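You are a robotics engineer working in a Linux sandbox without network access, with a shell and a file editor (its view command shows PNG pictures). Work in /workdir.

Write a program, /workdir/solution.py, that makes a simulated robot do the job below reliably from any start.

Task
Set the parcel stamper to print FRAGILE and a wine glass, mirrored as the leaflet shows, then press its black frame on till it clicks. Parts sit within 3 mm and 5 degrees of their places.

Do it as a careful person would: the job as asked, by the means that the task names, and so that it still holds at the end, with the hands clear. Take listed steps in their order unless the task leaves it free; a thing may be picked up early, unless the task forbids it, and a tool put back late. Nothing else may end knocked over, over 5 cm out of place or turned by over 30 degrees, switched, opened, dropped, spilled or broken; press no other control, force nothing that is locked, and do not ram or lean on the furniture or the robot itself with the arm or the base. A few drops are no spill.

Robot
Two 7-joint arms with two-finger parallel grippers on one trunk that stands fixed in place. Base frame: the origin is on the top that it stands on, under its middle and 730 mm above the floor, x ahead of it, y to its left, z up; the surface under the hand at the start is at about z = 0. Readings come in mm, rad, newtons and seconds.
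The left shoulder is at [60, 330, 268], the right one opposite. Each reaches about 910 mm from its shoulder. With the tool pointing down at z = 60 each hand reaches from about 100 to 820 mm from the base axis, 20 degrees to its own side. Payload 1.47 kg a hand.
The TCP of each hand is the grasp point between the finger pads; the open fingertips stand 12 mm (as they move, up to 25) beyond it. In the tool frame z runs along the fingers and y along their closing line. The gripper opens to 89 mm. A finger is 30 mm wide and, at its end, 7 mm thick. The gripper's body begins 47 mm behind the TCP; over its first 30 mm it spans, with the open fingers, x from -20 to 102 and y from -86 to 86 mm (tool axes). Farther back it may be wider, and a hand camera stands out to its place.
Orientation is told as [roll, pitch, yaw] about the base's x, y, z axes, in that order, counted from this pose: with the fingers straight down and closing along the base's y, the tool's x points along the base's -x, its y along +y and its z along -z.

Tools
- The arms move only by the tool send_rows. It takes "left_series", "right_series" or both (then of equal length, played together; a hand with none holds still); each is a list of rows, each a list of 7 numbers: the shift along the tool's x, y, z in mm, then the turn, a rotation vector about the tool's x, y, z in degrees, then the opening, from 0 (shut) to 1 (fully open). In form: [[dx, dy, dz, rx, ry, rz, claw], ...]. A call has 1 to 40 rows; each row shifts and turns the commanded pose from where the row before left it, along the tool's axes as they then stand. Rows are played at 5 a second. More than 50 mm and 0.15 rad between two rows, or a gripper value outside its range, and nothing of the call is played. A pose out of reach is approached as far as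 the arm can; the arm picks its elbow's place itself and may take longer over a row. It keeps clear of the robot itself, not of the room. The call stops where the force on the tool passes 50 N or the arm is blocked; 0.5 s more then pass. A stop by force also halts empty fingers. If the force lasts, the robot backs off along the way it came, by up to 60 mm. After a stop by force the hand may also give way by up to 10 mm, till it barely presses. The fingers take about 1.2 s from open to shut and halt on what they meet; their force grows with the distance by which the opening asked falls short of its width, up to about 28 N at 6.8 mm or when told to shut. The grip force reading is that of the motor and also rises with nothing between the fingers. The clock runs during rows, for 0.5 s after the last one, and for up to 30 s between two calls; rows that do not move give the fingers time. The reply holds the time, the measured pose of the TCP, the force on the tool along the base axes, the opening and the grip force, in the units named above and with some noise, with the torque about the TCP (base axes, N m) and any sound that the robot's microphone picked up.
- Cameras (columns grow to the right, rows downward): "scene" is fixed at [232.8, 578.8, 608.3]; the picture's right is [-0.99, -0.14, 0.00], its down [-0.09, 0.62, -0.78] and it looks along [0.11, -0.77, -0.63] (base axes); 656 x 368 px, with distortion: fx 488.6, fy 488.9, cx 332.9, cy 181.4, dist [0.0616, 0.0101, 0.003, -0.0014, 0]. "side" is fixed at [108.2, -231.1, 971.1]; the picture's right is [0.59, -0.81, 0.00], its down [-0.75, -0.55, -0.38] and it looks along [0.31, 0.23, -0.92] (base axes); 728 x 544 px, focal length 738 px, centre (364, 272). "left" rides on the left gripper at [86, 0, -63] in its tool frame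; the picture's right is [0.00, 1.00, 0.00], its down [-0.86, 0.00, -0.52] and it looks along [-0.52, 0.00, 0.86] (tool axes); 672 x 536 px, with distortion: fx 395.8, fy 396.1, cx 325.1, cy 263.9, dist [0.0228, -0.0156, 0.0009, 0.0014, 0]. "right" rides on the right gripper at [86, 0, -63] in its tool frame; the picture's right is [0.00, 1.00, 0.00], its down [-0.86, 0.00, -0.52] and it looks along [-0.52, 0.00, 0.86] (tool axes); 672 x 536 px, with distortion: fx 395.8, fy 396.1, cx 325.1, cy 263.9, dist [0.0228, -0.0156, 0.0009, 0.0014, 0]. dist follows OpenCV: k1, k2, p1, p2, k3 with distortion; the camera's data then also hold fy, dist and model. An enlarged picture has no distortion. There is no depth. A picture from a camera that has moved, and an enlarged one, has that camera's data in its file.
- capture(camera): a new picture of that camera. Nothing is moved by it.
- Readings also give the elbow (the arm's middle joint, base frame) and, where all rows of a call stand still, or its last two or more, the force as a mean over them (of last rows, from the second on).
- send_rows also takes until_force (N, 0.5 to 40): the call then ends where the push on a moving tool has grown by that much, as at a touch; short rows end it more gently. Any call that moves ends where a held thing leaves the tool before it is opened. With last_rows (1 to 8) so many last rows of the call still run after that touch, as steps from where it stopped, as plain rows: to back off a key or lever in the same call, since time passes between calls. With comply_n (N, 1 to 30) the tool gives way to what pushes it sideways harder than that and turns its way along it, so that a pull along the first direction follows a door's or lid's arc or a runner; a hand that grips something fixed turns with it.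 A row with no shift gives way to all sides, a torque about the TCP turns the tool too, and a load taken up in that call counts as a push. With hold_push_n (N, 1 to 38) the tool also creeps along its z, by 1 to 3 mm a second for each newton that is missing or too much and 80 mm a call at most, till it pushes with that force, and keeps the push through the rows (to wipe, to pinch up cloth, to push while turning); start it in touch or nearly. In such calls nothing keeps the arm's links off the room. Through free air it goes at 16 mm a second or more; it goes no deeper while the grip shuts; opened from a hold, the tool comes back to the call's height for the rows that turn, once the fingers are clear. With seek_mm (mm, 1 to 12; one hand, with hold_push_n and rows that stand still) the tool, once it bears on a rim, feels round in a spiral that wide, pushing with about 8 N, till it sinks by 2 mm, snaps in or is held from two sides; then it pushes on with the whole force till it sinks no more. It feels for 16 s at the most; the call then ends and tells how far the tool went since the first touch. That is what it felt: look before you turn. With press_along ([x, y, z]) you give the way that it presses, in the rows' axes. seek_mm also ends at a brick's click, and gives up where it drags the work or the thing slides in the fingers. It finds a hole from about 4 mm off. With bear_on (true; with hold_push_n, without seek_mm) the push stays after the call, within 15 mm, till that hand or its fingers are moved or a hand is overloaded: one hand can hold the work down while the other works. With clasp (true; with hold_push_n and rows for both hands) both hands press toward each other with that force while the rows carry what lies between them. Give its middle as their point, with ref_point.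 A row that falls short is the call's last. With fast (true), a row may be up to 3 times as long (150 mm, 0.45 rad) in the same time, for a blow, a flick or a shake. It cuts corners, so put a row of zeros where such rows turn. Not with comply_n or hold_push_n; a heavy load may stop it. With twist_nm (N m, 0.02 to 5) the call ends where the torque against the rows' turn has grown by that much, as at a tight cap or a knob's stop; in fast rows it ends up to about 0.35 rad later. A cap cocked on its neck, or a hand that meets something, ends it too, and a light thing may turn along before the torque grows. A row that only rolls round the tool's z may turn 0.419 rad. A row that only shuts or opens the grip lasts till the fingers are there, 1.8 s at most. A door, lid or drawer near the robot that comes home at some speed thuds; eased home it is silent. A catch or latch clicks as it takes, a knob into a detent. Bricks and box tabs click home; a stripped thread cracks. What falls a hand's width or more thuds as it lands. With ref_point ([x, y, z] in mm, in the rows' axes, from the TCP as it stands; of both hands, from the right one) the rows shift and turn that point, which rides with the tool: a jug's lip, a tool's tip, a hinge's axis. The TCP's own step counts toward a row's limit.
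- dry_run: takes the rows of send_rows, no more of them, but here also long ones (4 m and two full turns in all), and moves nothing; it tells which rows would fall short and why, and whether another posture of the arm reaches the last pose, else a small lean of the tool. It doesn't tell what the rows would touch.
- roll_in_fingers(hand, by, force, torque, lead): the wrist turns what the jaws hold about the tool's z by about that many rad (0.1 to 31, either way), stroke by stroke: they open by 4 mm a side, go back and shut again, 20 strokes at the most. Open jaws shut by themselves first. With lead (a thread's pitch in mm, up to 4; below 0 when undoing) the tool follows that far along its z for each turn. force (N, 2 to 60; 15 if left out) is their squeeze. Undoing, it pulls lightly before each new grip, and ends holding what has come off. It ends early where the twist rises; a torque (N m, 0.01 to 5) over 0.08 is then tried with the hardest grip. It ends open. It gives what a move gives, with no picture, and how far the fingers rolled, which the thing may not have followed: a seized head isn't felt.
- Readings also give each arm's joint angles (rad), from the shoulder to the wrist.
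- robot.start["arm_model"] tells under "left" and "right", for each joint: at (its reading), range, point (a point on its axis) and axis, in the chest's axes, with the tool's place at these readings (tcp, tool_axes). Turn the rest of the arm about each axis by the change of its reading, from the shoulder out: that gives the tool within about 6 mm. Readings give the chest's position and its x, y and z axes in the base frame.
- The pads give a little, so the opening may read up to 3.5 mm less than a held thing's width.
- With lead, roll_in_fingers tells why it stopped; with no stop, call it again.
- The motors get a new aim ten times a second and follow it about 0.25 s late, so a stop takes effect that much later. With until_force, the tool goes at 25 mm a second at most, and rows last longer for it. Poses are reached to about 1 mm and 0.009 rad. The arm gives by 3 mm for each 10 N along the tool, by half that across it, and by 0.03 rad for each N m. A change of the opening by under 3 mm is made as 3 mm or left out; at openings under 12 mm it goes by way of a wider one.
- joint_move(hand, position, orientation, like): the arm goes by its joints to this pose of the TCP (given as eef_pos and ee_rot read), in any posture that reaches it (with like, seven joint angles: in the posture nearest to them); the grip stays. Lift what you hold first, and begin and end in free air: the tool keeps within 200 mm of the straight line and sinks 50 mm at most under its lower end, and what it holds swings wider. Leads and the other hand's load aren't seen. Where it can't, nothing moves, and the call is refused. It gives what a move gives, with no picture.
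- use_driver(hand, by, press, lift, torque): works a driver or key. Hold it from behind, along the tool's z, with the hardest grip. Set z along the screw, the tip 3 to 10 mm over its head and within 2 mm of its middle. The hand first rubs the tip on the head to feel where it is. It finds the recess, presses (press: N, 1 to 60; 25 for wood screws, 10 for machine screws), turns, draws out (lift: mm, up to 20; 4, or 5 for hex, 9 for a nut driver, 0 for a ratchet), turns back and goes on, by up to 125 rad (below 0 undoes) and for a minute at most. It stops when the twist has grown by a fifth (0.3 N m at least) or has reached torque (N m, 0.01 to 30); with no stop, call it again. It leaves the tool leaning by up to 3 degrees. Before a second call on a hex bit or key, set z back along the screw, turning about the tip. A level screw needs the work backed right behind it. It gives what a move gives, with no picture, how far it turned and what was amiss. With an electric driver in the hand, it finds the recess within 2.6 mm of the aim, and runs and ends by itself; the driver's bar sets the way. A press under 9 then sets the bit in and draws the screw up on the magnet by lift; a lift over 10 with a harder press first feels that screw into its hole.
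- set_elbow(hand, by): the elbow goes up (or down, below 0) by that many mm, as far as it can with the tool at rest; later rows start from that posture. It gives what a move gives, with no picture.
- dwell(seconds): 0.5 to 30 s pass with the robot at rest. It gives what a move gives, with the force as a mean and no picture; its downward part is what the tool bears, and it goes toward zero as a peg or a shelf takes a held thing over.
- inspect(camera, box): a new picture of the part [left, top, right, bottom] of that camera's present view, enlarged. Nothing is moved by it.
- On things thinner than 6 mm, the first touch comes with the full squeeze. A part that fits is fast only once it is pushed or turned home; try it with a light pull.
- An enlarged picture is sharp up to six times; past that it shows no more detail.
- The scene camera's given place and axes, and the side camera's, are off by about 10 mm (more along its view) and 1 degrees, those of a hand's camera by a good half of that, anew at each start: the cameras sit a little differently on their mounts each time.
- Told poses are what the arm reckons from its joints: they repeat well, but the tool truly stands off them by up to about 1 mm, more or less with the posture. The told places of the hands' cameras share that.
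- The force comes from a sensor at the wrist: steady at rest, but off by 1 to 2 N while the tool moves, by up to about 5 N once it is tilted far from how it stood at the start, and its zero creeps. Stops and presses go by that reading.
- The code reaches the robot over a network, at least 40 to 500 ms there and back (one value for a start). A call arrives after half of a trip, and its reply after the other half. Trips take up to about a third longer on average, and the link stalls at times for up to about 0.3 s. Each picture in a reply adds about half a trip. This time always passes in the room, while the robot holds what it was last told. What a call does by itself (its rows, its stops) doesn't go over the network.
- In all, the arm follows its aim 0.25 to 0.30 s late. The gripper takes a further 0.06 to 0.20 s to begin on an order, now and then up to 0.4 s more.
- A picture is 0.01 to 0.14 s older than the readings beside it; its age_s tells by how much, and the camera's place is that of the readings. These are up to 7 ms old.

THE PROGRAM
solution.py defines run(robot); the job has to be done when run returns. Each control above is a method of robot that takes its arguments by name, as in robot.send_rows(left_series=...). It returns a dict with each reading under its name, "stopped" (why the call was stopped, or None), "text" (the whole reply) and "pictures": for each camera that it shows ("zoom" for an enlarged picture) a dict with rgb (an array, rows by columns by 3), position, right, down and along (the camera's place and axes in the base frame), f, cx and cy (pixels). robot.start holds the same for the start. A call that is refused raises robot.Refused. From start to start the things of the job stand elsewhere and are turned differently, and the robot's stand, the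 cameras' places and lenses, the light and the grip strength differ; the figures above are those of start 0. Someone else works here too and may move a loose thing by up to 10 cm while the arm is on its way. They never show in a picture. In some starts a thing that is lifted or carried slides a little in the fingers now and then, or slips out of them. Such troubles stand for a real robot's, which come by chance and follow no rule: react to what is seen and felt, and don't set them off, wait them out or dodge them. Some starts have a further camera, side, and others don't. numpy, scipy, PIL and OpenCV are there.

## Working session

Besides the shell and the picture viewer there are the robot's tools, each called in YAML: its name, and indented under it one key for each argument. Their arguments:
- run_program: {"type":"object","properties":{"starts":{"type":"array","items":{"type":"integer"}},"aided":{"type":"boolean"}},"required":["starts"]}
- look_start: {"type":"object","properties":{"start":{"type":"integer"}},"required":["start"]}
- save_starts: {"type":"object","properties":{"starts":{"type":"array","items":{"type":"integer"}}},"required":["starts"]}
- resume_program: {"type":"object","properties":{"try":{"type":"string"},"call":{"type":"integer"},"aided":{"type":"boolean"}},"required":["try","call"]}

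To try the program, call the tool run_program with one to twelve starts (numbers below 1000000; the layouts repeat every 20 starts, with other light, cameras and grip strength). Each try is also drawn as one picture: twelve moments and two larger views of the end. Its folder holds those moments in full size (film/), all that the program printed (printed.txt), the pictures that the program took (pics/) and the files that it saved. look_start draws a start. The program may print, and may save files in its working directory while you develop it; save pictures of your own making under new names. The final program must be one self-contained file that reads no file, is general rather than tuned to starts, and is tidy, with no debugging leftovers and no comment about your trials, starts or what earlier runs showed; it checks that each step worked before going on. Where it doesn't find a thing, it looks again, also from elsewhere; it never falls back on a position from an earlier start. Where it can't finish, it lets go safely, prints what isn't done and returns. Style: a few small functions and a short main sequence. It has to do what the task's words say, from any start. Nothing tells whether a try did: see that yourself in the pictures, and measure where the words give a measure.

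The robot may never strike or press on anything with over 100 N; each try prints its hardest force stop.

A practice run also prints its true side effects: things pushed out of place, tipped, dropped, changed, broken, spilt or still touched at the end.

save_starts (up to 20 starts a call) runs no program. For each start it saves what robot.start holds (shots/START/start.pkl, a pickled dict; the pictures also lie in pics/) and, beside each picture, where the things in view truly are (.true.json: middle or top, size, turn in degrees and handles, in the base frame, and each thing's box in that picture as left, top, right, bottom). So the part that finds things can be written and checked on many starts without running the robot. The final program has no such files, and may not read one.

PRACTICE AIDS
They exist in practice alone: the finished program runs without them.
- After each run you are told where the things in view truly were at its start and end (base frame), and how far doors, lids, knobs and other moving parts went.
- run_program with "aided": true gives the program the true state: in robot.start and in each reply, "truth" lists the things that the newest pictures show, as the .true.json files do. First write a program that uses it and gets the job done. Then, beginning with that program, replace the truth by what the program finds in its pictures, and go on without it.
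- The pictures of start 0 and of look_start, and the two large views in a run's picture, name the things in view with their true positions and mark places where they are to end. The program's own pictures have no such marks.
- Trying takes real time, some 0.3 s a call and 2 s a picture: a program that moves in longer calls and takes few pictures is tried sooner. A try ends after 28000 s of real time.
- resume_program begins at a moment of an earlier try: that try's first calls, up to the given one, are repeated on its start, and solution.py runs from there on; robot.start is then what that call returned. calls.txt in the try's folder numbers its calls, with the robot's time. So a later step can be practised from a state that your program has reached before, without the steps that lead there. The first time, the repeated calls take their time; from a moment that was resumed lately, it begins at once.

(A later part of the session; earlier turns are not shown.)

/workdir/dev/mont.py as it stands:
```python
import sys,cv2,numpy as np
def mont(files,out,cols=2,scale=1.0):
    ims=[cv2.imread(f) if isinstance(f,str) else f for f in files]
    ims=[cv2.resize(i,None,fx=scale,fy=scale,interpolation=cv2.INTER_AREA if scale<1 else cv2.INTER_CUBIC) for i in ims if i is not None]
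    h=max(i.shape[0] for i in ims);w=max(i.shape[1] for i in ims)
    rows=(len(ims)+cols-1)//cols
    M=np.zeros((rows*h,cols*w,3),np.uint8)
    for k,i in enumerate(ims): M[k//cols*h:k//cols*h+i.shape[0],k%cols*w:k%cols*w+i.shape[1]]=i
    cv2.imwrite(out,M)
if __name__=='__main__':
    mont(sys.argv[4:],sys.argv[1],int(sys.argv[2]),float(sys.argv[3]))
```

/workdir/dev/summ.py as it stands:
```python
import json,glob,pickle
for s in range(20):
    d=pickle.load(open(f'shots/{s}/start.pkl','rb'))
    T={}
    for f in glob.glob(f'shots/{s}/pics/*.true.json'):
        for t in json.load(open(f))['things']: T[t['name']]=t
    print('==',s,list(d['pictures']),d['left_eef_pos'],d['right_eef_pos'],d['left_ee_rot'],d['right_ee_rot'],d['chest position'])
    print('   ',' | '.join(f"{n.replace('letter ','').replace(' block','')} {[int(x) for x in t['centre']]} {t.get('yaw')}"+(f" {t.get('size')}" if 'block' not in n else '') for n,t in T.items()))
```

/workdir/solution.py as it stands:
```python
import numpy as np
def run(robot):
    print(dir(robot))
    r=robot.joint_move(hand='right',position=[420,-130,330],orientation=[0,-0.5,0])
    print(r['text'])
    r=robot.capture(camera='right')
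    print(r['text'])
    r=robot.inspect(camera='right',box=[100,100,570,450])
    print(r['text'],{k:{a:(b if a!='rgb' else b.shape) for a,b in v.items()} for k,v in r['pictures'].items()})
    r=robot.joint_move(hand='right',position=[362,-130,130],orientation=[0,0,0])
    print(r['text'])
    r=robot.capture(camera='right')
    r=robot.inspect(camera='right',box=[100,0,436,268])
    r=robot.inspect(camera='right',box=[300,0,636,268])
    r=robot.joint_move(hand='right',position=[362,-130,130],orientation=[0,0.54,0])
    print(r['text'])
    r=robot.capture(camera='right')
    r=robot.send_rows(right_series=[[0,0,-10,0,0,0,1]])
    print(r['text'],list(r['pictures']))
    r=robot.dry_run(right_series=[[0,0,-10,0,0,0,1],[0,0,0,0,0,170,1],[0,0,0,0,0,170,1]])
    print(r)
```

```bash
cd /workdir; ls runs/002_start0 runs/002_start0/pics; head -c 1500 runs/002_start0/printed.txt; cat runs/002_start0/calls.txt
```

```text
runs/002_start0:
calls.txt
film
film.png
pics
printed.txt
solution.py

runs/002_start0/pics:
000_left.json
000_left.png
000_right.json
000_right.png
000_scene.json
000_scene.png
000_side.json
000_side.png
002_right.json
002_right.png
003_zoom.json
003_zoom.png
005_right.json
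005_right.png
006_zoom.json
006_zoom.png
007_zoom.json
007_zoom.png
010_right.json
010_right.png
['Refused', '__class__', '__copy__', '__deepcopy__', '__delattr__', '__dict__', '__dir__', '__doc__', '__eq__', '__firstlineno__', '__format__', '__ge__', '__getattr__', '__getattribute__', '__getstate__', '__gt__', '__hash__', '__init__', '__init_subclass__', '__le__', '__lt__', '__module__', '__ne__', '__new__', '__reduce__', '__reduce_ex__', '__repr__', '__setattr__', '__sizeof__', '__static_attributes__', '__str__', '__subclasshook__', '__weakref__', '_answer', '_n', 'start']
t: 1.4
left_eef_pos: [409.1, 215.4, 283.4]
left_ee_rot: [0.002, 0.002, 0.0]
left_contact_force: [0.0, -0.1, 0.1]
left_moment: [0.02, 0.01, 0.0]
left_finger_gap: 88.8
left_grip_force: 0.1
left_joint angles: [0.656, -0.391, -0.288, 2.25, -0.115, 1.272, -2.719]
left_elbow: [17.8, 381.9, 558.1]
right_eef_pos: [419.9, -130.2, 330.0]
right_ee_rot: [0.004, -0.499, 0.002]
right_contact_force: [0.2, 0.3, -0.2]
right_moment: [-0.07, 0.0, -0.06]
right_finger_gap: 88.8
right_grip_force: 0.1
right_joint angles: [1.264, -0.628, -0.483, 2.374, -0.731, 1.072, -2.058]
right_elbow: [42.0, -466.1, 532.0]
chest position: [-0.0, -0.0, 268.0]
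chest axes: [[1.0, -0.0001, 0.0], [0.0001, 1.0, 0.0], [0.0, 0.0, 1.0]]
taken
1.44 times; it has an f, cx and cy of its own {'zoom': {'position': array([ 314.2, -130.3,  343.4]), 'right': array([-0.0027,  1.    ,  0.0048]), 'down': array([ 0.506 , -0.0028,  0.8625]), 'along': array([ 0.8625,  0.0048, -0.506 ]), 'f': 569.4, 'cx': 322.7, 'cy': 253.2, 'age_s': 0.036, 'rgb': (538, 672, 3)1 1.4 s joint_move
2 1.6 s capture
3 2.0 s inspect
4 3.6 s joint_move
5 3.8 s capture
6 4.2 s inspect
7 4.5 s inspect
8 8.0 s joint_move
9 8.2 s capture
10 9.4 s send_rows
11 9.6 s dry_run
```

View /workdir/runs/002_start0/pics/003_zoom.png

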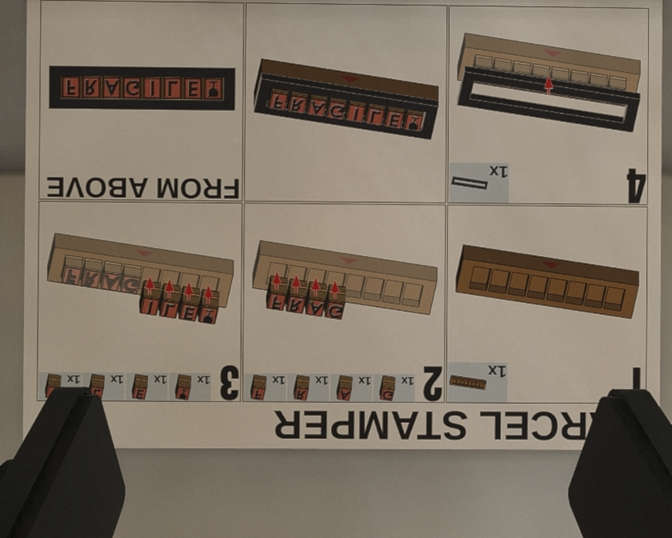

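```bash
cd /workdir; python3 dev/mont.py dev/m1.png 2 1 runs/002_start0/pics/{005_right,006_zoom,007_zoom,010_right}.png
```

```text
(no output)
```

View /workdir/dev/m1.png

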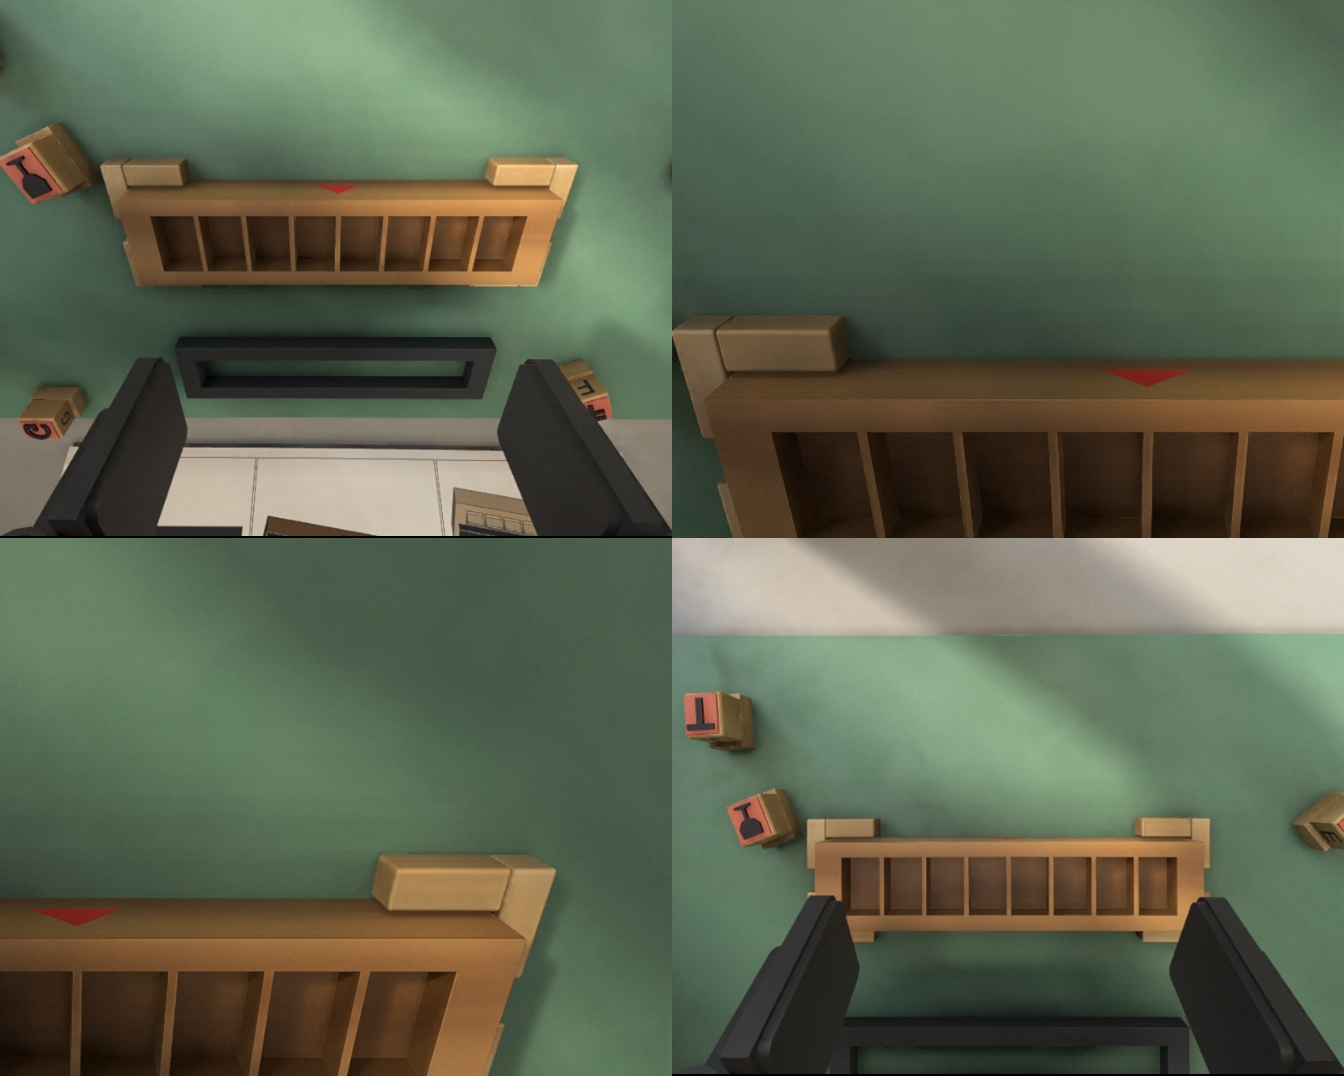

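```bash
cd /workdir; cat > dev/lib0.py <<'E'
import numpy as np
from scipy.spatial.transform import Rotation as Rot
R0=np.diag([-1.,1,-1])
def rpy_of(R): return Rot.from_matrix(R@R0.T).as_euler('xyz').tolist()
def R_of(rpy): return Rot.from_euler('xyz',rpy).as_matrix()@R0
def proj(p,P):
    d=np.asarray(P,float)-p['position']
    z=d@p['along']
    return np.stack([d@p['right']/z*p['f']+p['cx'],d@p['down']/z*p['f']+p['cy']],-1)
def look(robot,hand,target,dist,yaw,pitch,half=None):
    R=R_of([0,np.radians(pitch),np.radians(yaw)])
    cam=np.array([86,0,-63.]); al=np.array([-.52,0,.855])
    al=Rot.from_euler('y',-12,degrees=True).apply(al)
    pos=np.array(target)-R@(cam+al*dist)
    try:
        r=robot.joint_move(hand=hand,position=pos.tolist(),orientation=rpy_of(R))
    except robot.Refused as e:
        print('refused',target,yaw,pitch,e); return
    print(target,yaw,pitch,pos.round(),r['stopped'])
    p=robot.capture(camera=hand)['pictures'][hand]
    if half:
        u,v=proj(p,target); h=half*p['f']/dist
        robot.inspect(camera=hand,box=[int(u-h*1.25),int(v-h),int(u+h*1.25),int(v+h)])
E
cat dev/lib0.py > solution.py; cat >> solution.py <<'E'
def run(robot):
    r=robot.joint_move(hand='right',position=[420,-130,330],orientation=[0,-0.5,0])
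    robot.inspect(camera='right',box=[120,100,280,228])
    robot.inspect(camera='right',box=[260,100,420,228])
    robot.inspect(camera='right',box=[260,240,420,368])
    robot.inspect(camera='right',box=[400,100,560,228])
    r=robot.joint_move(hand='right',position=[362,-130,200],orientation=[0,0,0])
    look(robot,'right',[277,-280,21],170,0,0,30)
    look(robot,'right',[277,-280,21],170,-60,0,30)
    look(robot,'right',[277,-280,21],170,-90,0,30)
    look(robot,'right',[374,-379,21],170,0,-15,30)
    look(robot,'right',[374,-379,21],170,-23,-20,30)
    look(robot,'right',[374,-379,21],170,67,-20,30)
    look(robot,'right',[374,-379,21],170,-113,-20,30)
    look(robot,'right',[374,-379,36],170,-23,45,30)
    r=robot.joint_move(hand='right',position=[362,-130,200],orientation=[0,0,0])
    look(robot,'right',[462,-200,12],170,0,0,40)
    look(robot,'right',[462,-200,12],170,90,0,40)
    look(robot,'right',[362,-200,32],150,0,0,40)
    look(robot,'right',[362,-200,32],150,90,0,40)
    look(robot,'right',[362,-200,32],150,-90,0,40)
    look(robot,'right',[362,-200,32],150,0,40,40)
E
```

```text
(no output)
```

run_program:
  starts: [0]

```text
start 0: the program ran to its end; ended at 54 s after 49 calls; force stops 0; side effects: none; picture: runs/003_start0/film.png
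truly, at the start (base frame, mm): letter f block middle [473.0, 25.0, 21.0], turned -63.0 degrees; letter r block middle [374.0, -379.0, 21.0], turned 67.0 degrees; letter a block middle [476.0, 189.0, 21.0], turned 98.0 degrees; letter g block middle [492.0, -314.0, 21.0], turned -1.0 degrees; letter i block middle [398.0, 127.0, 21.0], turned 175.0 degrees; letter l block middle [242.0, -436.0, 21.0], turned 180.0 degrees; letter e block middle [331.0, 42.0, 21.0], turned -140.0 degrees; wine glass block middle [329.0, -257.0, 21.0], turned -69.0 degrees; retaining frame middle [462.0, -130.0, 12.0], turned -90.0 degrees; type holder middle [362.0, -130.0, 19.0], turned -90.0 degrees; leaflet middle [649.0, -121.0, 133.0], turned -91.0 degrees; green work board middle [372.0, -130.0, 9.0], turned -90.0 degrees; letter o block middle [302.0, 100.0, 21.0], turned -94.0 degrees; orange t-shirt middle [340.0, 391.0, 31.0], its own corners (two of the hem, then the upper outer ends) [[353.0, 357.0, 7.0], [357.0, 384.0, 1.0], [425.0, 449.0, 1.0], [238.0, 363.0, 1.0]], the middle of its top edge [322.0, 435.0, 2.0], 21% lying open; letter t block middle [277.0, -280.0, 21.0], turned -87.0 degrees; letter p block middle [432.0, -360.0, 21.0], turned 94.0 degrees
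truly, at the end (base frame, mm): letter f block middle [473.0, 25.0, 21.0], turned -63.0 degrees; letter r block middle [374.0, -379.0, 21.0], turned 67.0 degrees; letter a block middle [476.0, 189.0, 21.0], turned 98.0 degrees; letter g block middle [492.0, -314.0, 21.0], turned -1.0 degrees; letter i block middle [398.0, 127.0, 21.0], turned 175.0 degrees; letter l block middle [242.0, -436.0, 21.0], turned 180.0 degrees; letter e block middle [331.0, 42.0, 21.0], turned -140.0 degrees; wine glass block middle [329.0, -257.0, 21.0], turned -69.0 degrees; retaining frame middle [462.0, -130.0, 12.0], turned -90.0 degrees; type holder middle [362.0, -130.0, 19.0], turned -90.0 degrees; green work board middle [372.0, -130.0, 9.0], turned -90.0 degrees; letter t block middle [277.0, -280.0, 21.0], turned -87.0 degrees; letter p block middle [408.0, -335.0, 15.0], turned -169.0 degrees; leaflet middle [649.0, -121.0, 133.0], turned -91.0 degrees; letter o block middle [302.0, 100.0, 21.0], turned -94.0 degrees; orange t-shirt middle [340.0, 391.0, 31.0], its own corners (two of the hem, then the upper outer ends) [[353.0, 357.0, 7.0], [357.0, 384.0, 1.0], [425.0, 449.0, 1.0], [238.0, 363.0, 1.0]], the middle of its top edge [322.0, 435.0, 2.0], 21% lying open
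[277, -280, 21] 0 0 [ 246. -280.   82.] None
[277, -280, 21] -60 0 [ 262. -253.   82.] None
[277, -280, 21] -90 0 [ 277. -249.   82.] None
[374, -379, 21] 0 -15 [ 329. -379.   72.] None
[374, -379, 21] -23 -20 [ 328. -360.   68.] None
[374, -379, 21] 67 -20 [ 355. -425.   68.] None
[374, -379, 21] -113 -20 [ 393. -333.   68.] None
[374, -379, 36] -23 45 [ 394. -387.  101.] None
[462, -200, 12] 0 0 [ 431. -200.   73.] None
[462, -200, 12] 90 0 [ 462. -231.   73.] None
[362, -200, 32] 0 0 [ 345. -200.   78.] None
[362, -200, 32] 90 0 [ 362. -217.   78.] None
[362, -200, 32] -90 0 [ 362. -183.   78.] None
[362, -200, 32] 0 40 [ 379. -200.   78.] None
```

```bash
cd /workdir; ls runs/003_start0/pics/*zoom.png | tr '\n' ' '; python3 - <<'E'
import glob,cv2,sys
sys.path.insert(0,'dev')
from mont import mont
f=sorted(glob.glob('runs/003_start0/pics/*zoom.png'))
mont([cv2.rotate(cv2.imread(x),cv2.ROTATE_180) for x in f[:4]],'dev/m1.png',2,0.9)
mont(f[4:12],'dev/m2.png',4,0.7)
mont(f[12:],'dev/m3.png',3,0.8)
E
```

```text
runs/003_start0/pics/002_zoom.png runs/003_start0/pics/003_zoom.png runs/003_start0/pics/004_zoom.png runs/003_start0/pics/005_zoom.png runs/003_start0/pics/010_zoom.png runs/003_start0/pics/013_zoom.png runs/003_start0/pics/017_zoom.png runs/003_start0/pics/021_zoom.png runs/003_start0/pics/024_zoom.png runs/003_start0/pics/028_zoom.png runs/003_start0/pics/031_zoom.png runs/003_start0/pics/035_zoom.png runs/003_start0/pics/039_zoom.png runs/003_start0/pics/043_zoom.png runs/003_start0/pics/046_zoom.png runs/003_start0/pics/050_zoom.png runs/003_start0/pics/053_zoom.png runs/003_start0/pics/057_zoom.png 
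```

View /workdir/dev/m1.png

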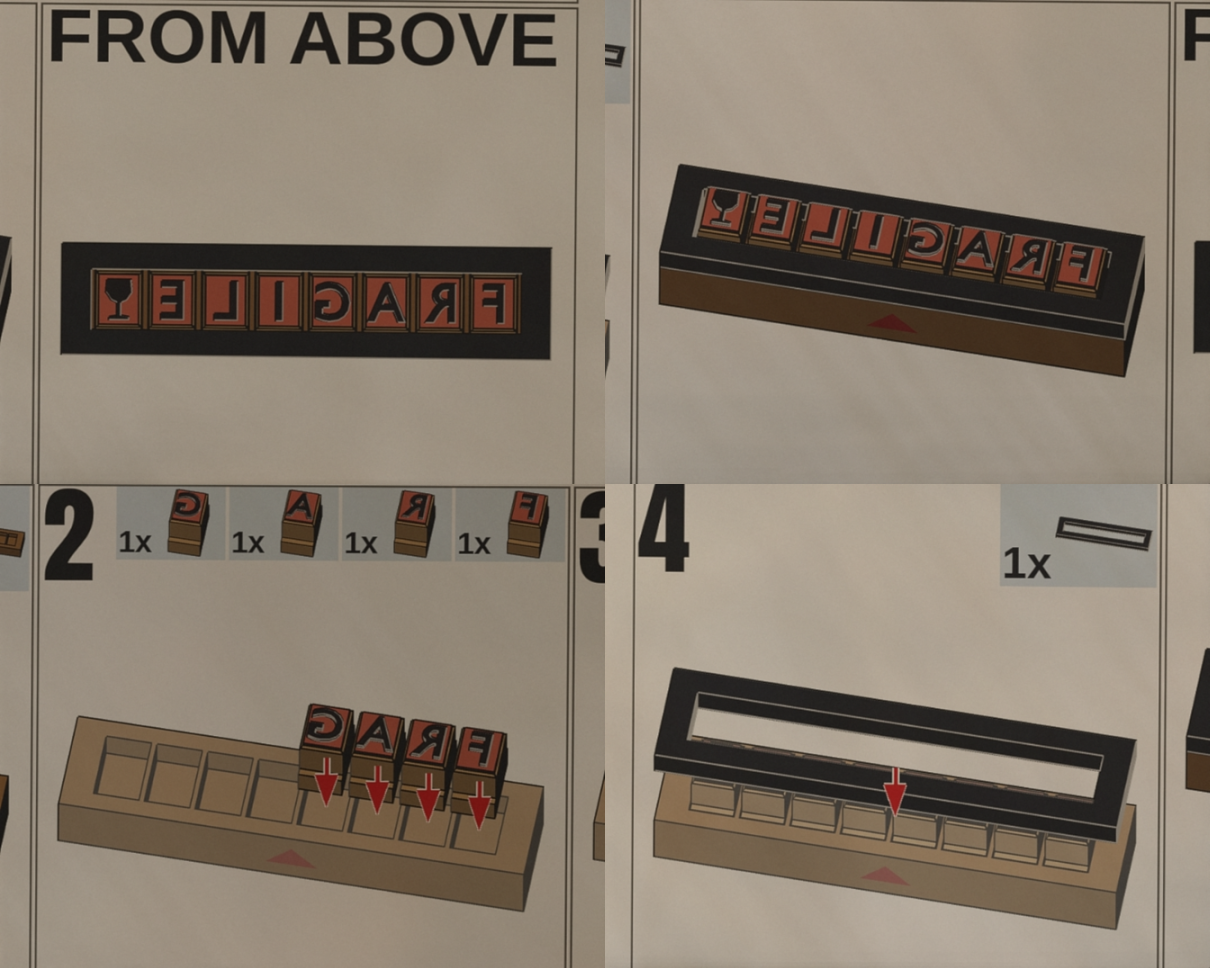

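View /workdir/dev/m2.png

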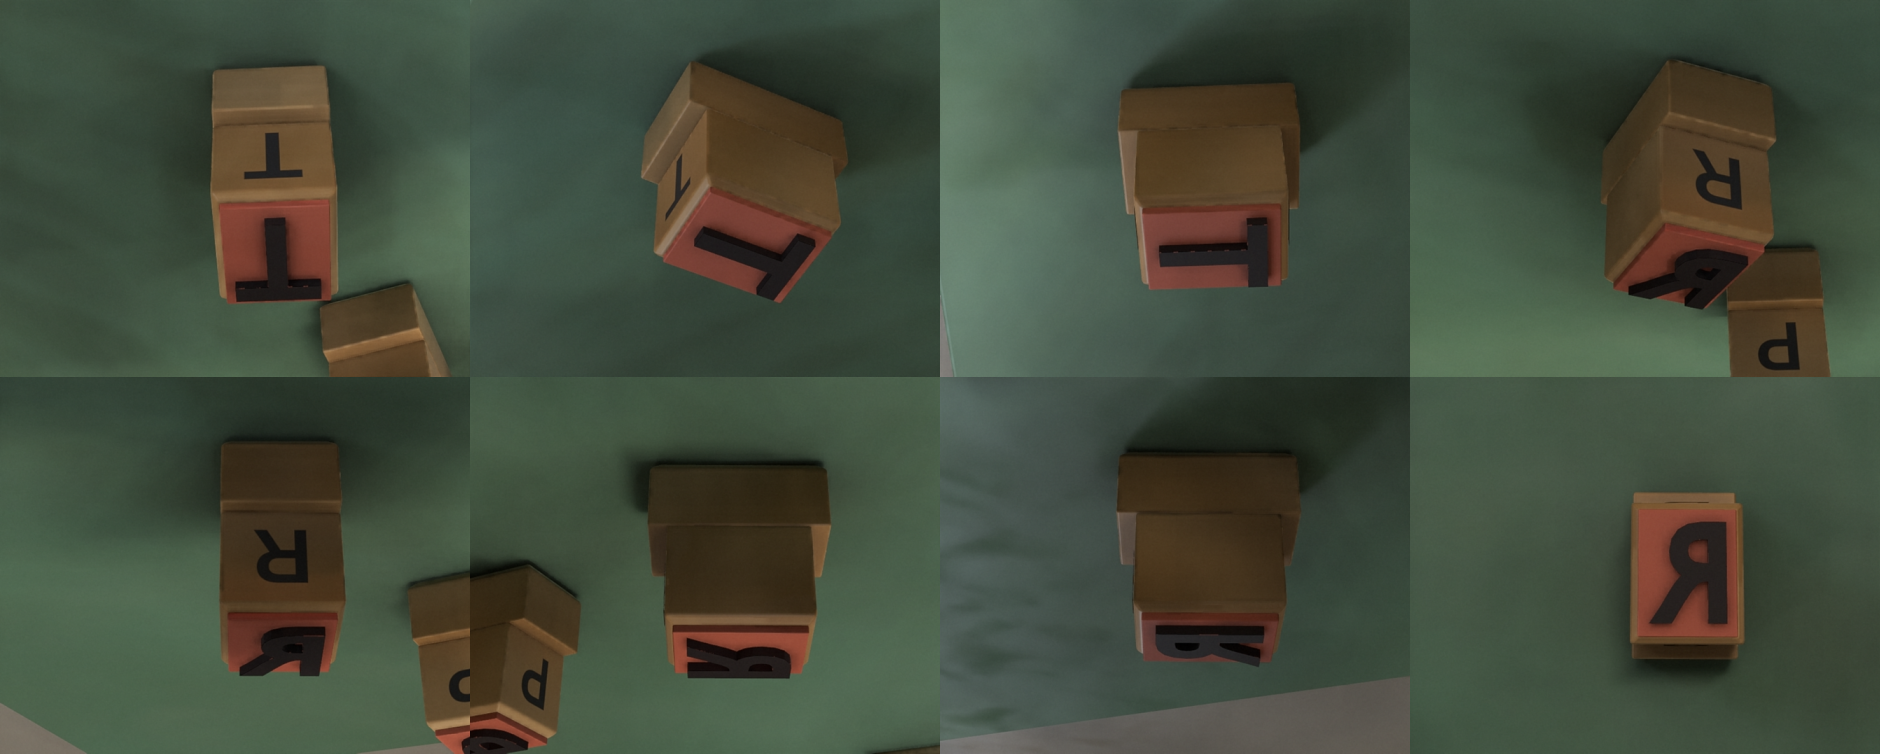

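View /workdir/dev/m3.png

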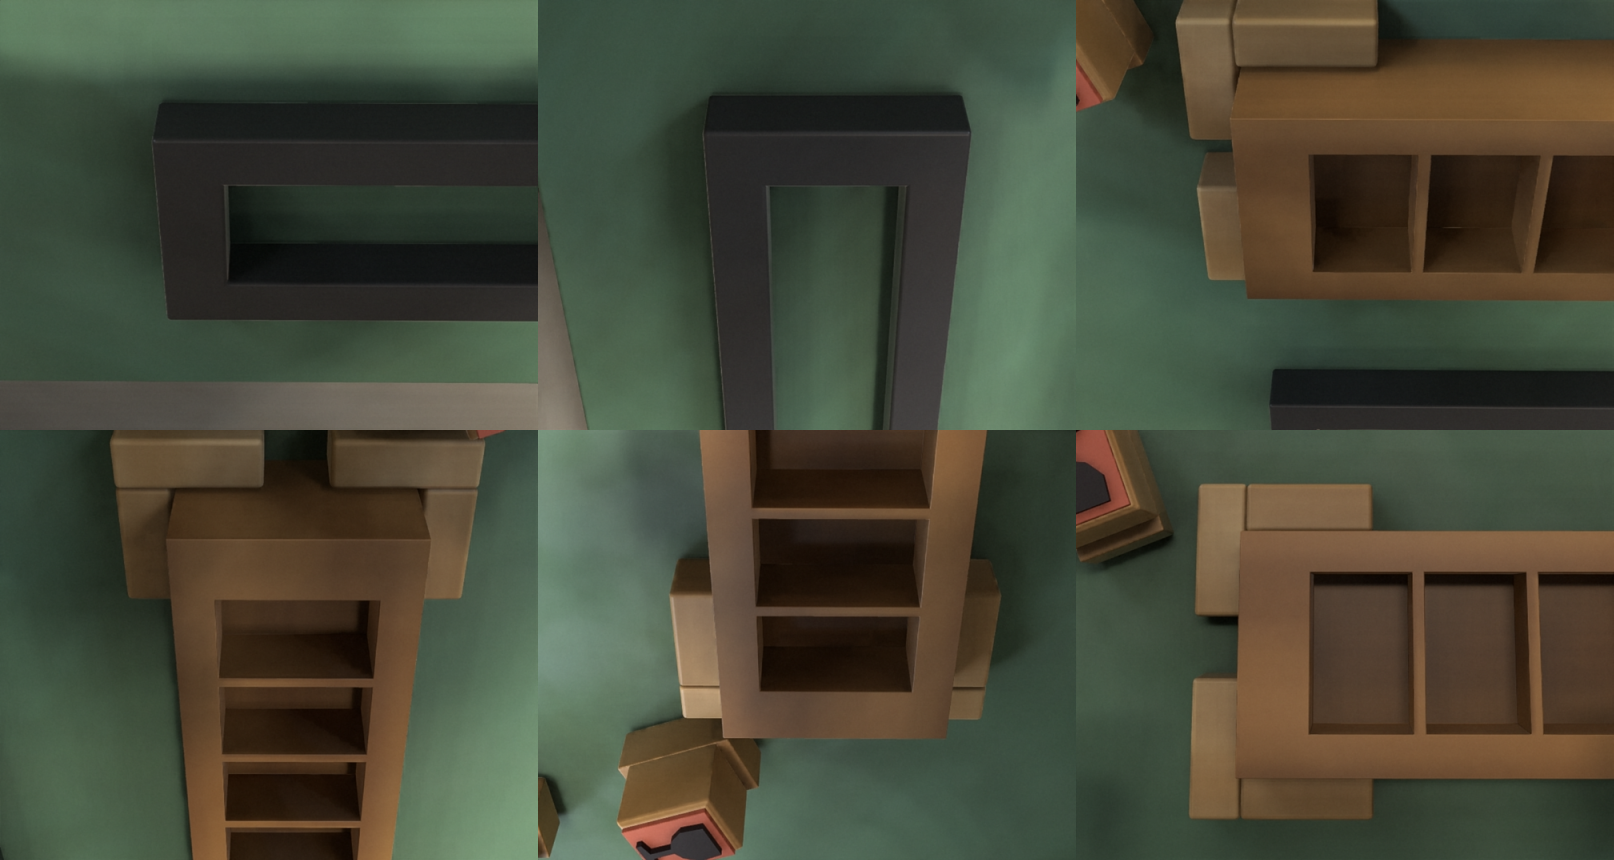

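```bash
cd /workdir
python3 dev/mont.py dev/m1.png 5 0.55 shots/{0,1,2,3,4,5,6,7,8,9,10,11,12,13,14,15,16,17,18,19}/pics/000_right.png; python3 -c "
import json
for s in range(20):
    d=json.load(open(f'shots/{s}/pics/000_right.json'));print(s,d['f'],d['cx'],d['cy'],d['dist'][:2],__import__('cv2').imread(f'shots/{s}/pics/000_right.png').shape)"
```

```text
0 395.8 325.1 263.9 [0.0228, -0.0156] (536, 672, 3)
1 395.8 325.1 263.9 [0.0228, -0.0156] (536, 672, 3)
2 395.8 325.1 263.9 [0.0228, -0.0156] (536, 672, 3)
3 395.8 325.1 263.9 [0.0228, -0.0156] (536, 672, 3)
4 395.8 325.1 263.9 [0.0228, -0.0156] (536, 672, 3)
5 395.8 325.1 263.9 [0.0228, -0.0156] (536, 672, 3)
6 395.8 325.1 263.9 [0.0228, -0.0156] (536, 672, 3)
7 395.8 325.1 263.9 [0.0228, -0.0156] (536, 672, 3)
8 395.8 325.1 263.9 [0.0228, -0.0156] (536, 672, 3)
9 395.8 325.1 263.9 [0.0228, -0.0156] (536, 672, 3)
10 395.8 325.1 263.9 [0.0228, -0.0156] (536, 672, 3)
11 395.8 325.1 263.9 [0.0228, -0.0156] (536, 672, 3)
12 395.8 325.1 263.9 [0.0228, -0.0156] (536, 672, 3)
13 395.8 325.1 263.9 [0.0228, -0.0156] (536, 672, 3)
14 395.8 325.1 263.9 [0.0228, -0.0156] (536, 672, 3)
15 395.8 325.1 263.9 [0.0228, -0.0156] (536, 672, 3)
16 395.8 325.1 263.9 [0.0228, -0.0156] (536, 672, 3)
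17 395.8 325.1 263.9 [0.0228, -0.0156] (536, 672, 3)
18 395.8 325.1 263.9 [0.0228, -0.0156] (536, 672, 3)
19 395.8 325.1 263.9 [0.0228, -0.0156] (536, 672, 3)
```

View /workdir/dev/m1.png

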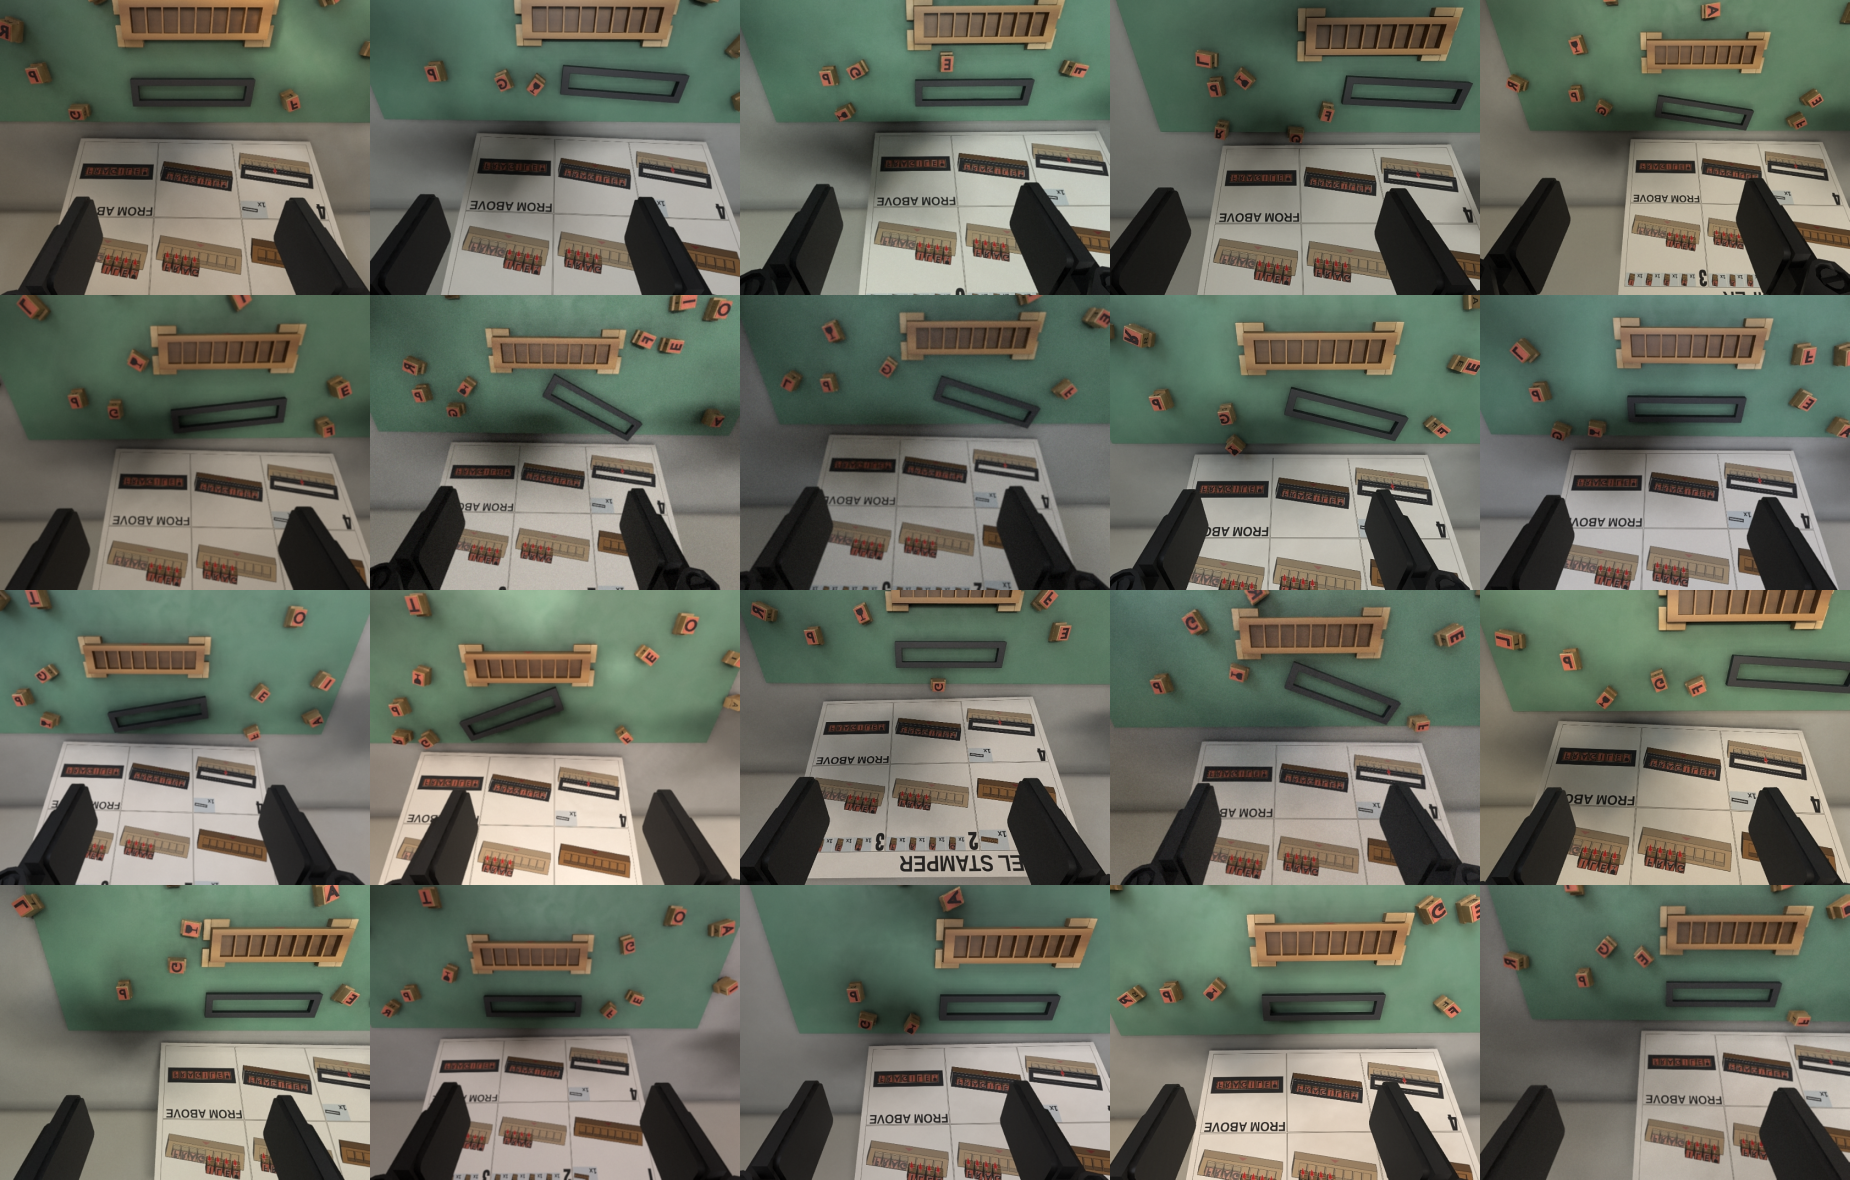

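```bash
cd /workdir; cat > dev/lib0.py <<'E'
import numpy as np, pickle
from scipy.spatial.transform import Rotation as Rot
R0=np.diag([-1.,1,-1])
def T_of(p,R=np.eye(3)):
    T=np.eye(4);T[:3,:3]=R;T[:3,3]=p;return T
def tool(p,yaw=0,pitch=0): return T_of(p,Rot.from_euler('xyz',[0,pitch,yaw],degrees=True).as_matrix()@R0)
inv=np.linalg.inv
LOG=[]
class Hand:
    def __init__(s,robot,side):
        s.robot,s.side=robot,side; s.take(robot.start); s.claw=1
        s.mount=inv(s.pose)@s.campose(robot.start['pictures'][side])
    def campose(s,p): return T_of(p['position'],np.stack([p['right'],p['down'],p['along']],1))
    def take(s,r):
        s.r=r
        s.pose=T_of(r[s.side+'_eef_pos'],Rot.from_euler('xyz',r[s.side+'_ee_rot']).as_matrix()@R0)
        s.q=np.array(r[s.side+'_joint angles']); s.F=np.array(r[s.side+'_contact_force']); s.gap=r[s.side+'_finger_gap']
        return r
    def rows(s,rows,**k): return s.take(s.robot.send_rows(**{s.side+'_series':[[float(x) for x in r] for r in rows]},**k))
    def path(s,T,step=40):
        A=s.pose; D=Rot.from_matrix(T[:3,:3]@A[:3,:3].T); q=D.as_quat()
        tw=(2*np.arctan2(q[2],q[3])+np.pi)%(2*np.pi)-np.pi
        sw=(Rot.from_rotvec([0,0,-tw])*D).as_rotvec()
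        sh=np.array([60,330 if s.side=='left' else -330])
        az=lambda P:np.arctan2(P[1,3]-sh[1],P[0,3]-sh[0])
        q7=s.q[6]-(tw-(az(T)-az(A)))
        if abs(q7)>3.25: tw+=2*np.pi*np.sign(q7)
        n=int(max(np.linalg.norm(T[:3,3]-A[:3,3])/step,np.hypot(tw,np.linalg.norm(sw))/.14))+1
        P=[T_of(A[:3,3]+(T[:3,3]-A[:3,3])*t,(Rot.from_rotvec([0,0,tw*t])*Rot.from_rotvec(sw*t)).as_matrix()@A[:3,:3]) for t in np.linspace(0,1,n+1)]
        return [[*d[:3,3],*Rot.from_matrix(d[:3,:3]).as_rotvec(degrees=True),s.claw] for d in (inv(a)@b for a,b in zip(P,P[1:]))]
    def go(s,T,step=40,say=True,**k):
        rows=s.path(T,step)
        for i in range(0,len(rows),40): r=s.rows(rows[i:i+40],**k)
        if say: s.say(T)
        return r
    def say(s,T):
        e=inv(T)@s.pose
        print(s.side[0],T[:3,3].round(1),'err',(s.pose[:3,3]-T[:3,3]).round(1),Rot.from_matrix(e[:3,:3]).as_rotvec(degrees=True).round(2),'q',s.q.round(2),'F',s.F,s.r['stopped'] or '')
    def grip(s,gap):
        s.claw=gap/88.8; return s.rows([[0,0,0,0,0,0,s.claw]])
    def snap(s,tag,target=None,half=30,side=None):
        box=[0,0,672,536]
        if target is not None:
            c=(inv(s.pose@s.mount)@[*target,1])[:3]; u,v=c[0]/c[2]*396+325,c[1]/c[2]*396+264; h=half*396/c[2]
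            box=[int(max(0,u-h*1.25)),int(max(0,v-h)),int(min(672,u+h*1.25)),int(min(536,v+h))]
        r=s.robot.inspect(camera=s.side,box=box)
        LOG.append(dict(tag=tag,pic=r['pictures']['zoom'],pose=s.pose,gap=s.gap,side=s.side))
        return r
    def view(s,target,dist,yaw,pitch):
        T=tool([0,0,0],yaw,pitch); d=Rot.from_euler('x',10,degrees=True).apply([0,0,dist])
        T[:3,3]=np.array(target)-(T@s.mount@[*d,1])[:3]
        return T
def dump(name='log.pkl'): pickle.dump(LOG,open(name,'wb'))
E
cat dev/lib0.py > solution.py; cat >> solution.py <<'E'
def run(robot):
    L,R=Hand(robot,'left'),Hand(robot,'right')
    print(R.mount.round(3))
    tr={t['name']:t for t in robot.start['truth']}
    L.go(tool([300,480,300],-30))
    H=np.array([362,-130,32])
    for yaw,pitch,d in [(0,0,200),(0,30,200),(-90,0,220),(-180,0,200),(-180,30,200),(-270,0,220)]:
        R.go(R.view(H,d,yaw,pitch)); R.snap('holder',H,90)
    for n,t in tr.items():
        if 'block' not in n: continue
        c=np.array(t['centre'])+[0,0,10]
        R.go(R.view(c,200,-180 if c[0]>330 else -90,21)); r=R.snap(n,c,26)
    Fr=np.array([462,-130,17])
    for yaw,pitch,d in [(-90,10,230),(0,10,200)]:
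        R.go(R.view(Fr,d,yaw,pitch)); R.snap('frame',Fr,90)
    T=tool([362,-130,90],-90)
    R.go(T)
    for i in range(3): R.go(T)
    for d in [0.2,0.2,0.2,-0.2,-0.2,-0.2,0.5,-0.5,1,-1]:
        p=R.pose[:3,3].copy(); R.rows([[d,0,0,0,0,0,1]]); print(d,(R.pose[:3,3]-p).round(2))
    for d in [0.2,0.2,-0.2,-0.2,0.5,-0.5]:
        p=R.pose[:3,3].copy(); R.rows([[0,d,0,0,0,0,1]]); print(d,(R.pose[:3,3]-p).round(2))
    for g in [60,40,30,23,10,0]:
        R.grip(g); print(g,R.gap,R.r['right_grip_force'])
    # fingers seen from the other hand
    P=np.array([330,0,200.])
    for yaw in (-90,0):
        R.go(tool(P,yaw))
        L.go(L.view(P+[0,0,20],300,-90,-45))
        for g in (30,0):
            R.grip(g); L.snap('finger',P+[0,0,30],90)
            LOG[-1]['other']=R.pose;LOG[-1]['ogap']=R.gap
    L.go(tool([300,480,300],-30))
    for g in (0,23,32,50,88):
        R.grip(g); R.go(tool([280,-130,45],-90),say=False)
        R.go(tool([280,-130,5],-90),step=2,until_force=4); print('gap',R.gap,'z',R.pose[2,3])
        R.go(tool([280,-130,45],-90),say=False)
    print(R.r['text'])
    dump()
E
```

```text
(no output)
```

run_program:
  starts: [0]
  aided: true

```text
start 0: the program ran to its end; ended at 151 s after 98 calls; force stops 0; side effects: none; picture: runs/004_start0/film.png
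truly, at the start (base frame, mm): letter f block middle [473.0, 25.0, 21.0], turned -63.0 degrees; letter r block middle [374.0, -379.0, 21.0], turned 67.0 degrees; letter a block middle [476.0, 189.0, 21.0], turned 98.0 degrees; letter g block middle [492.0, -314.0, 21.0], turned -1.0 degrees; letter i block middle [398.0, 127.0, 21.0], turned 175.0 degrees; letter l block middle [242.0, -436.0, 21.0], turned 180.0 degrees; letter e block middle [331.0, 42.0, 21.0], turned -140.0 degrees; wine glass block middle [329.0, -257.0, 21.0], turned -69.0 degrees; retaining frame middle [462.0, -130.0, 12.0], turned -90.0 degrees; type holder middle [362.0, -130.0, 19.0], turned -90.0 degrees; leaflet middle [649.0, -121.0, 133.0], turned -91.0 degrees; green work board middle [372.0, -130.0, 9.0], turned -90.0 degrees; letter o block middle [302.0, 100.0, 21.0], turned -94.0 degrees; orange t-shirt middle [340.0, 391.0, 31.0], its own corners (two of the hem, then the upper outer ends) [[353.0, 357.0, 7.0], [357.0, 384.0, 1.0], [425.0, 449.0, 1.0], [238.0, 363.0, 1.0]], the middle of its top edge [322.0, 435.0, 2.0], 21% lying open; letter t block middle [277.0, -280.0, 21.0], turned -87.0 degrees; letter p block middle [432.0, -360.0, 21.0], turned 94.0 degrees
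truly, at the end (base frame, mm): letter f block middle [473.0, 25.0, 21.0], turned -63.0 degrees; letter r block middle [374.0, -379.0, 21.0], turned 67.0 degrees; letter a block middle [476.0, 189.0, 21.0], turned 98.0 degrees; letter g block middle [492.0, -314.0, 21.0], turned -1.0 degrees; letter i block middle [398.0, 127.0, 21.0], turned 175.0 degrees; letter l block middle [242.0, -436.0, 21.0], turned 180.0 degrees; letter e block middle [331.0, 42.0, 21.0], turned -140.0 degrees; wine glass block middle [329.0, -257.0, 21.0], turned -69.0 degrees; retaining frame middle [462.0, -130.0, 12.0], turned -90.0 degrees; type holder middle [362.0, -130.0, 19.0], turned -90.0 degrees; green work board middle [372.0, -130.0, 9.0], turned -90.0 degrees; letter t block middle [277.0, -280.0, 21.0], turned -87.0 degrees; letter o block middle [302.0, 100.0, 21.0], turned -94.0 degrees; letter p block middle [432.0, -360.0, 21.0], turned 94.0 degrees; orange t-shirt middle [340.0, 391.0, 31.0], its own corners (two of the hem, then the upper outer ends) [[353.0, 357.0, 7.0], [357.0, 384.0, 1.0], [425.0, 449.0, 1.0], [238.0, 363.0, 1.0]], the middle of its top edge [322.0, 435.0, 2.0], 21% lying open; red tape gun middle [251.0, 634.0, 29.0], turned 10.0 degrees
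.4] [-6.51  8.06 -7.85] q [ 2.11 -2.02 -0.47  2.44 -0.97  1.95 -3.06] F [-0.1  0.1  0.5] 
l [300. 480. 300.] err [-1.7  0.4  0.4] [-0.11  0.11 -0.09] q [ 1.6  -1.8  -0.52  2.23 -0.96  2.52 -2.79] F [ 0.4 -0.1  0.1] 
r [ 280. -130.    5.] err [ 0.3  0.  25.3] [ 0.11 -0.23 -0.22] q [ 2.09 -1.07 -1.55  2.74 -1.34  1.13  0.07] F [-0.5  0.4  0.3] stopped in row 10 (right hand): the force on the tool changed by as much as was asked; the commanded pose now lies on the row's line, as far along as the tool got
gap 0.0 z 30.3
r [ 280. -130.    5.] err [ 0.   0.7 26.3] [-0.   -0.23 -0.27] q [ 2.09 -1.06 -1.54  2.74 -1.33  1.12  0.07] F [-0.5  0.5  0.5] stopped in row 9 (right hand): the force on the tool changed by as much as was asked; the commanded pose now lies on the row's line, as far along as the tool got
gap 22.9 z 31.3
r [ 280. -130.    5.] err [ 0.1 -0.3 25.9] [ 0.   -0.17  0.18] q [ 2.09 -1.05 -1.54  2.74 -1.32  1.11  0.07] F [-0.2  0.5  0.6] stopped in row 9 (right hand): the force on the tool changed by as much as was asked; the commanded pose now lies on the row's line, as far along as the tool got
gap 31.8 z 30.9
r [ 280. -130.    5.] err [ 0.3 -0.5 23.8] [0.  0.  0.3] q [ 2.09 -1.03 -1.55  2.74 -1.33  1.09  0.07] F [-0.8  0.1  1.4] stopped in row 11 (right hand): the force on the tool changed by as much as was asked; the commanded pose now lies on the row's line, as far along as the tool got
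gap 50.0 z 28.8
r [ 280. -130.    5.] err [ 0.4 -0.1 13.5] [0.  0.  0.3] q [ 2.12 -1.03 -1.6   2.74 -1.37  1.06  0.09] F [-0.1  0.5  0.5] stopped in row 15 (right hand): the force on the tool changed by as much as was asked; the commanded pose now lies on the row's line, as far along as the tool got
gap 88.1 z 18.5
t: 150.6
left_eef_pos: [298.7, 479.7, 300.6]
left_ee_rot: [0.004, 0.002, -0.523]
left_contact_force: [0.3, 0.0, 0.2]
left_moment: [-0.01, 0.03, 0.01]
left_finger_gap: 88.8
left_grip_force: 0.0
left_joint angles: [1.604, -1.805, -0.518, 2.236, -0.962, 2.515, -2.789]
left_elbow: [96.1, 625.1, 245.1]
right_eef_pos: [279.4, -130.3, 44.9]
right_ee_rot: [0.0, 0.002, -1.567]
right_contact_force: [-0.2, 0.5, -0.2]
right_moment: [-0.08, -0.04, -0.02]
right_finger_gap: 88.1
right_grip_force: 0.1
right_joint angles: [2.051, -1.031, -1.478, 2.747, -1.265, 1.11, 0.037]
right_elbow: [220.9, -527.0, 422.8]
right joints allow a turn about the tool's z of: [3.665, -3.142]
chest position: [-0.0, -0.0, 268.0]
chest axes: [[1.0, 0.0, 0.0], [0.0, 1.0, 0.0], [0.0, 0.0, 1.0]]
```

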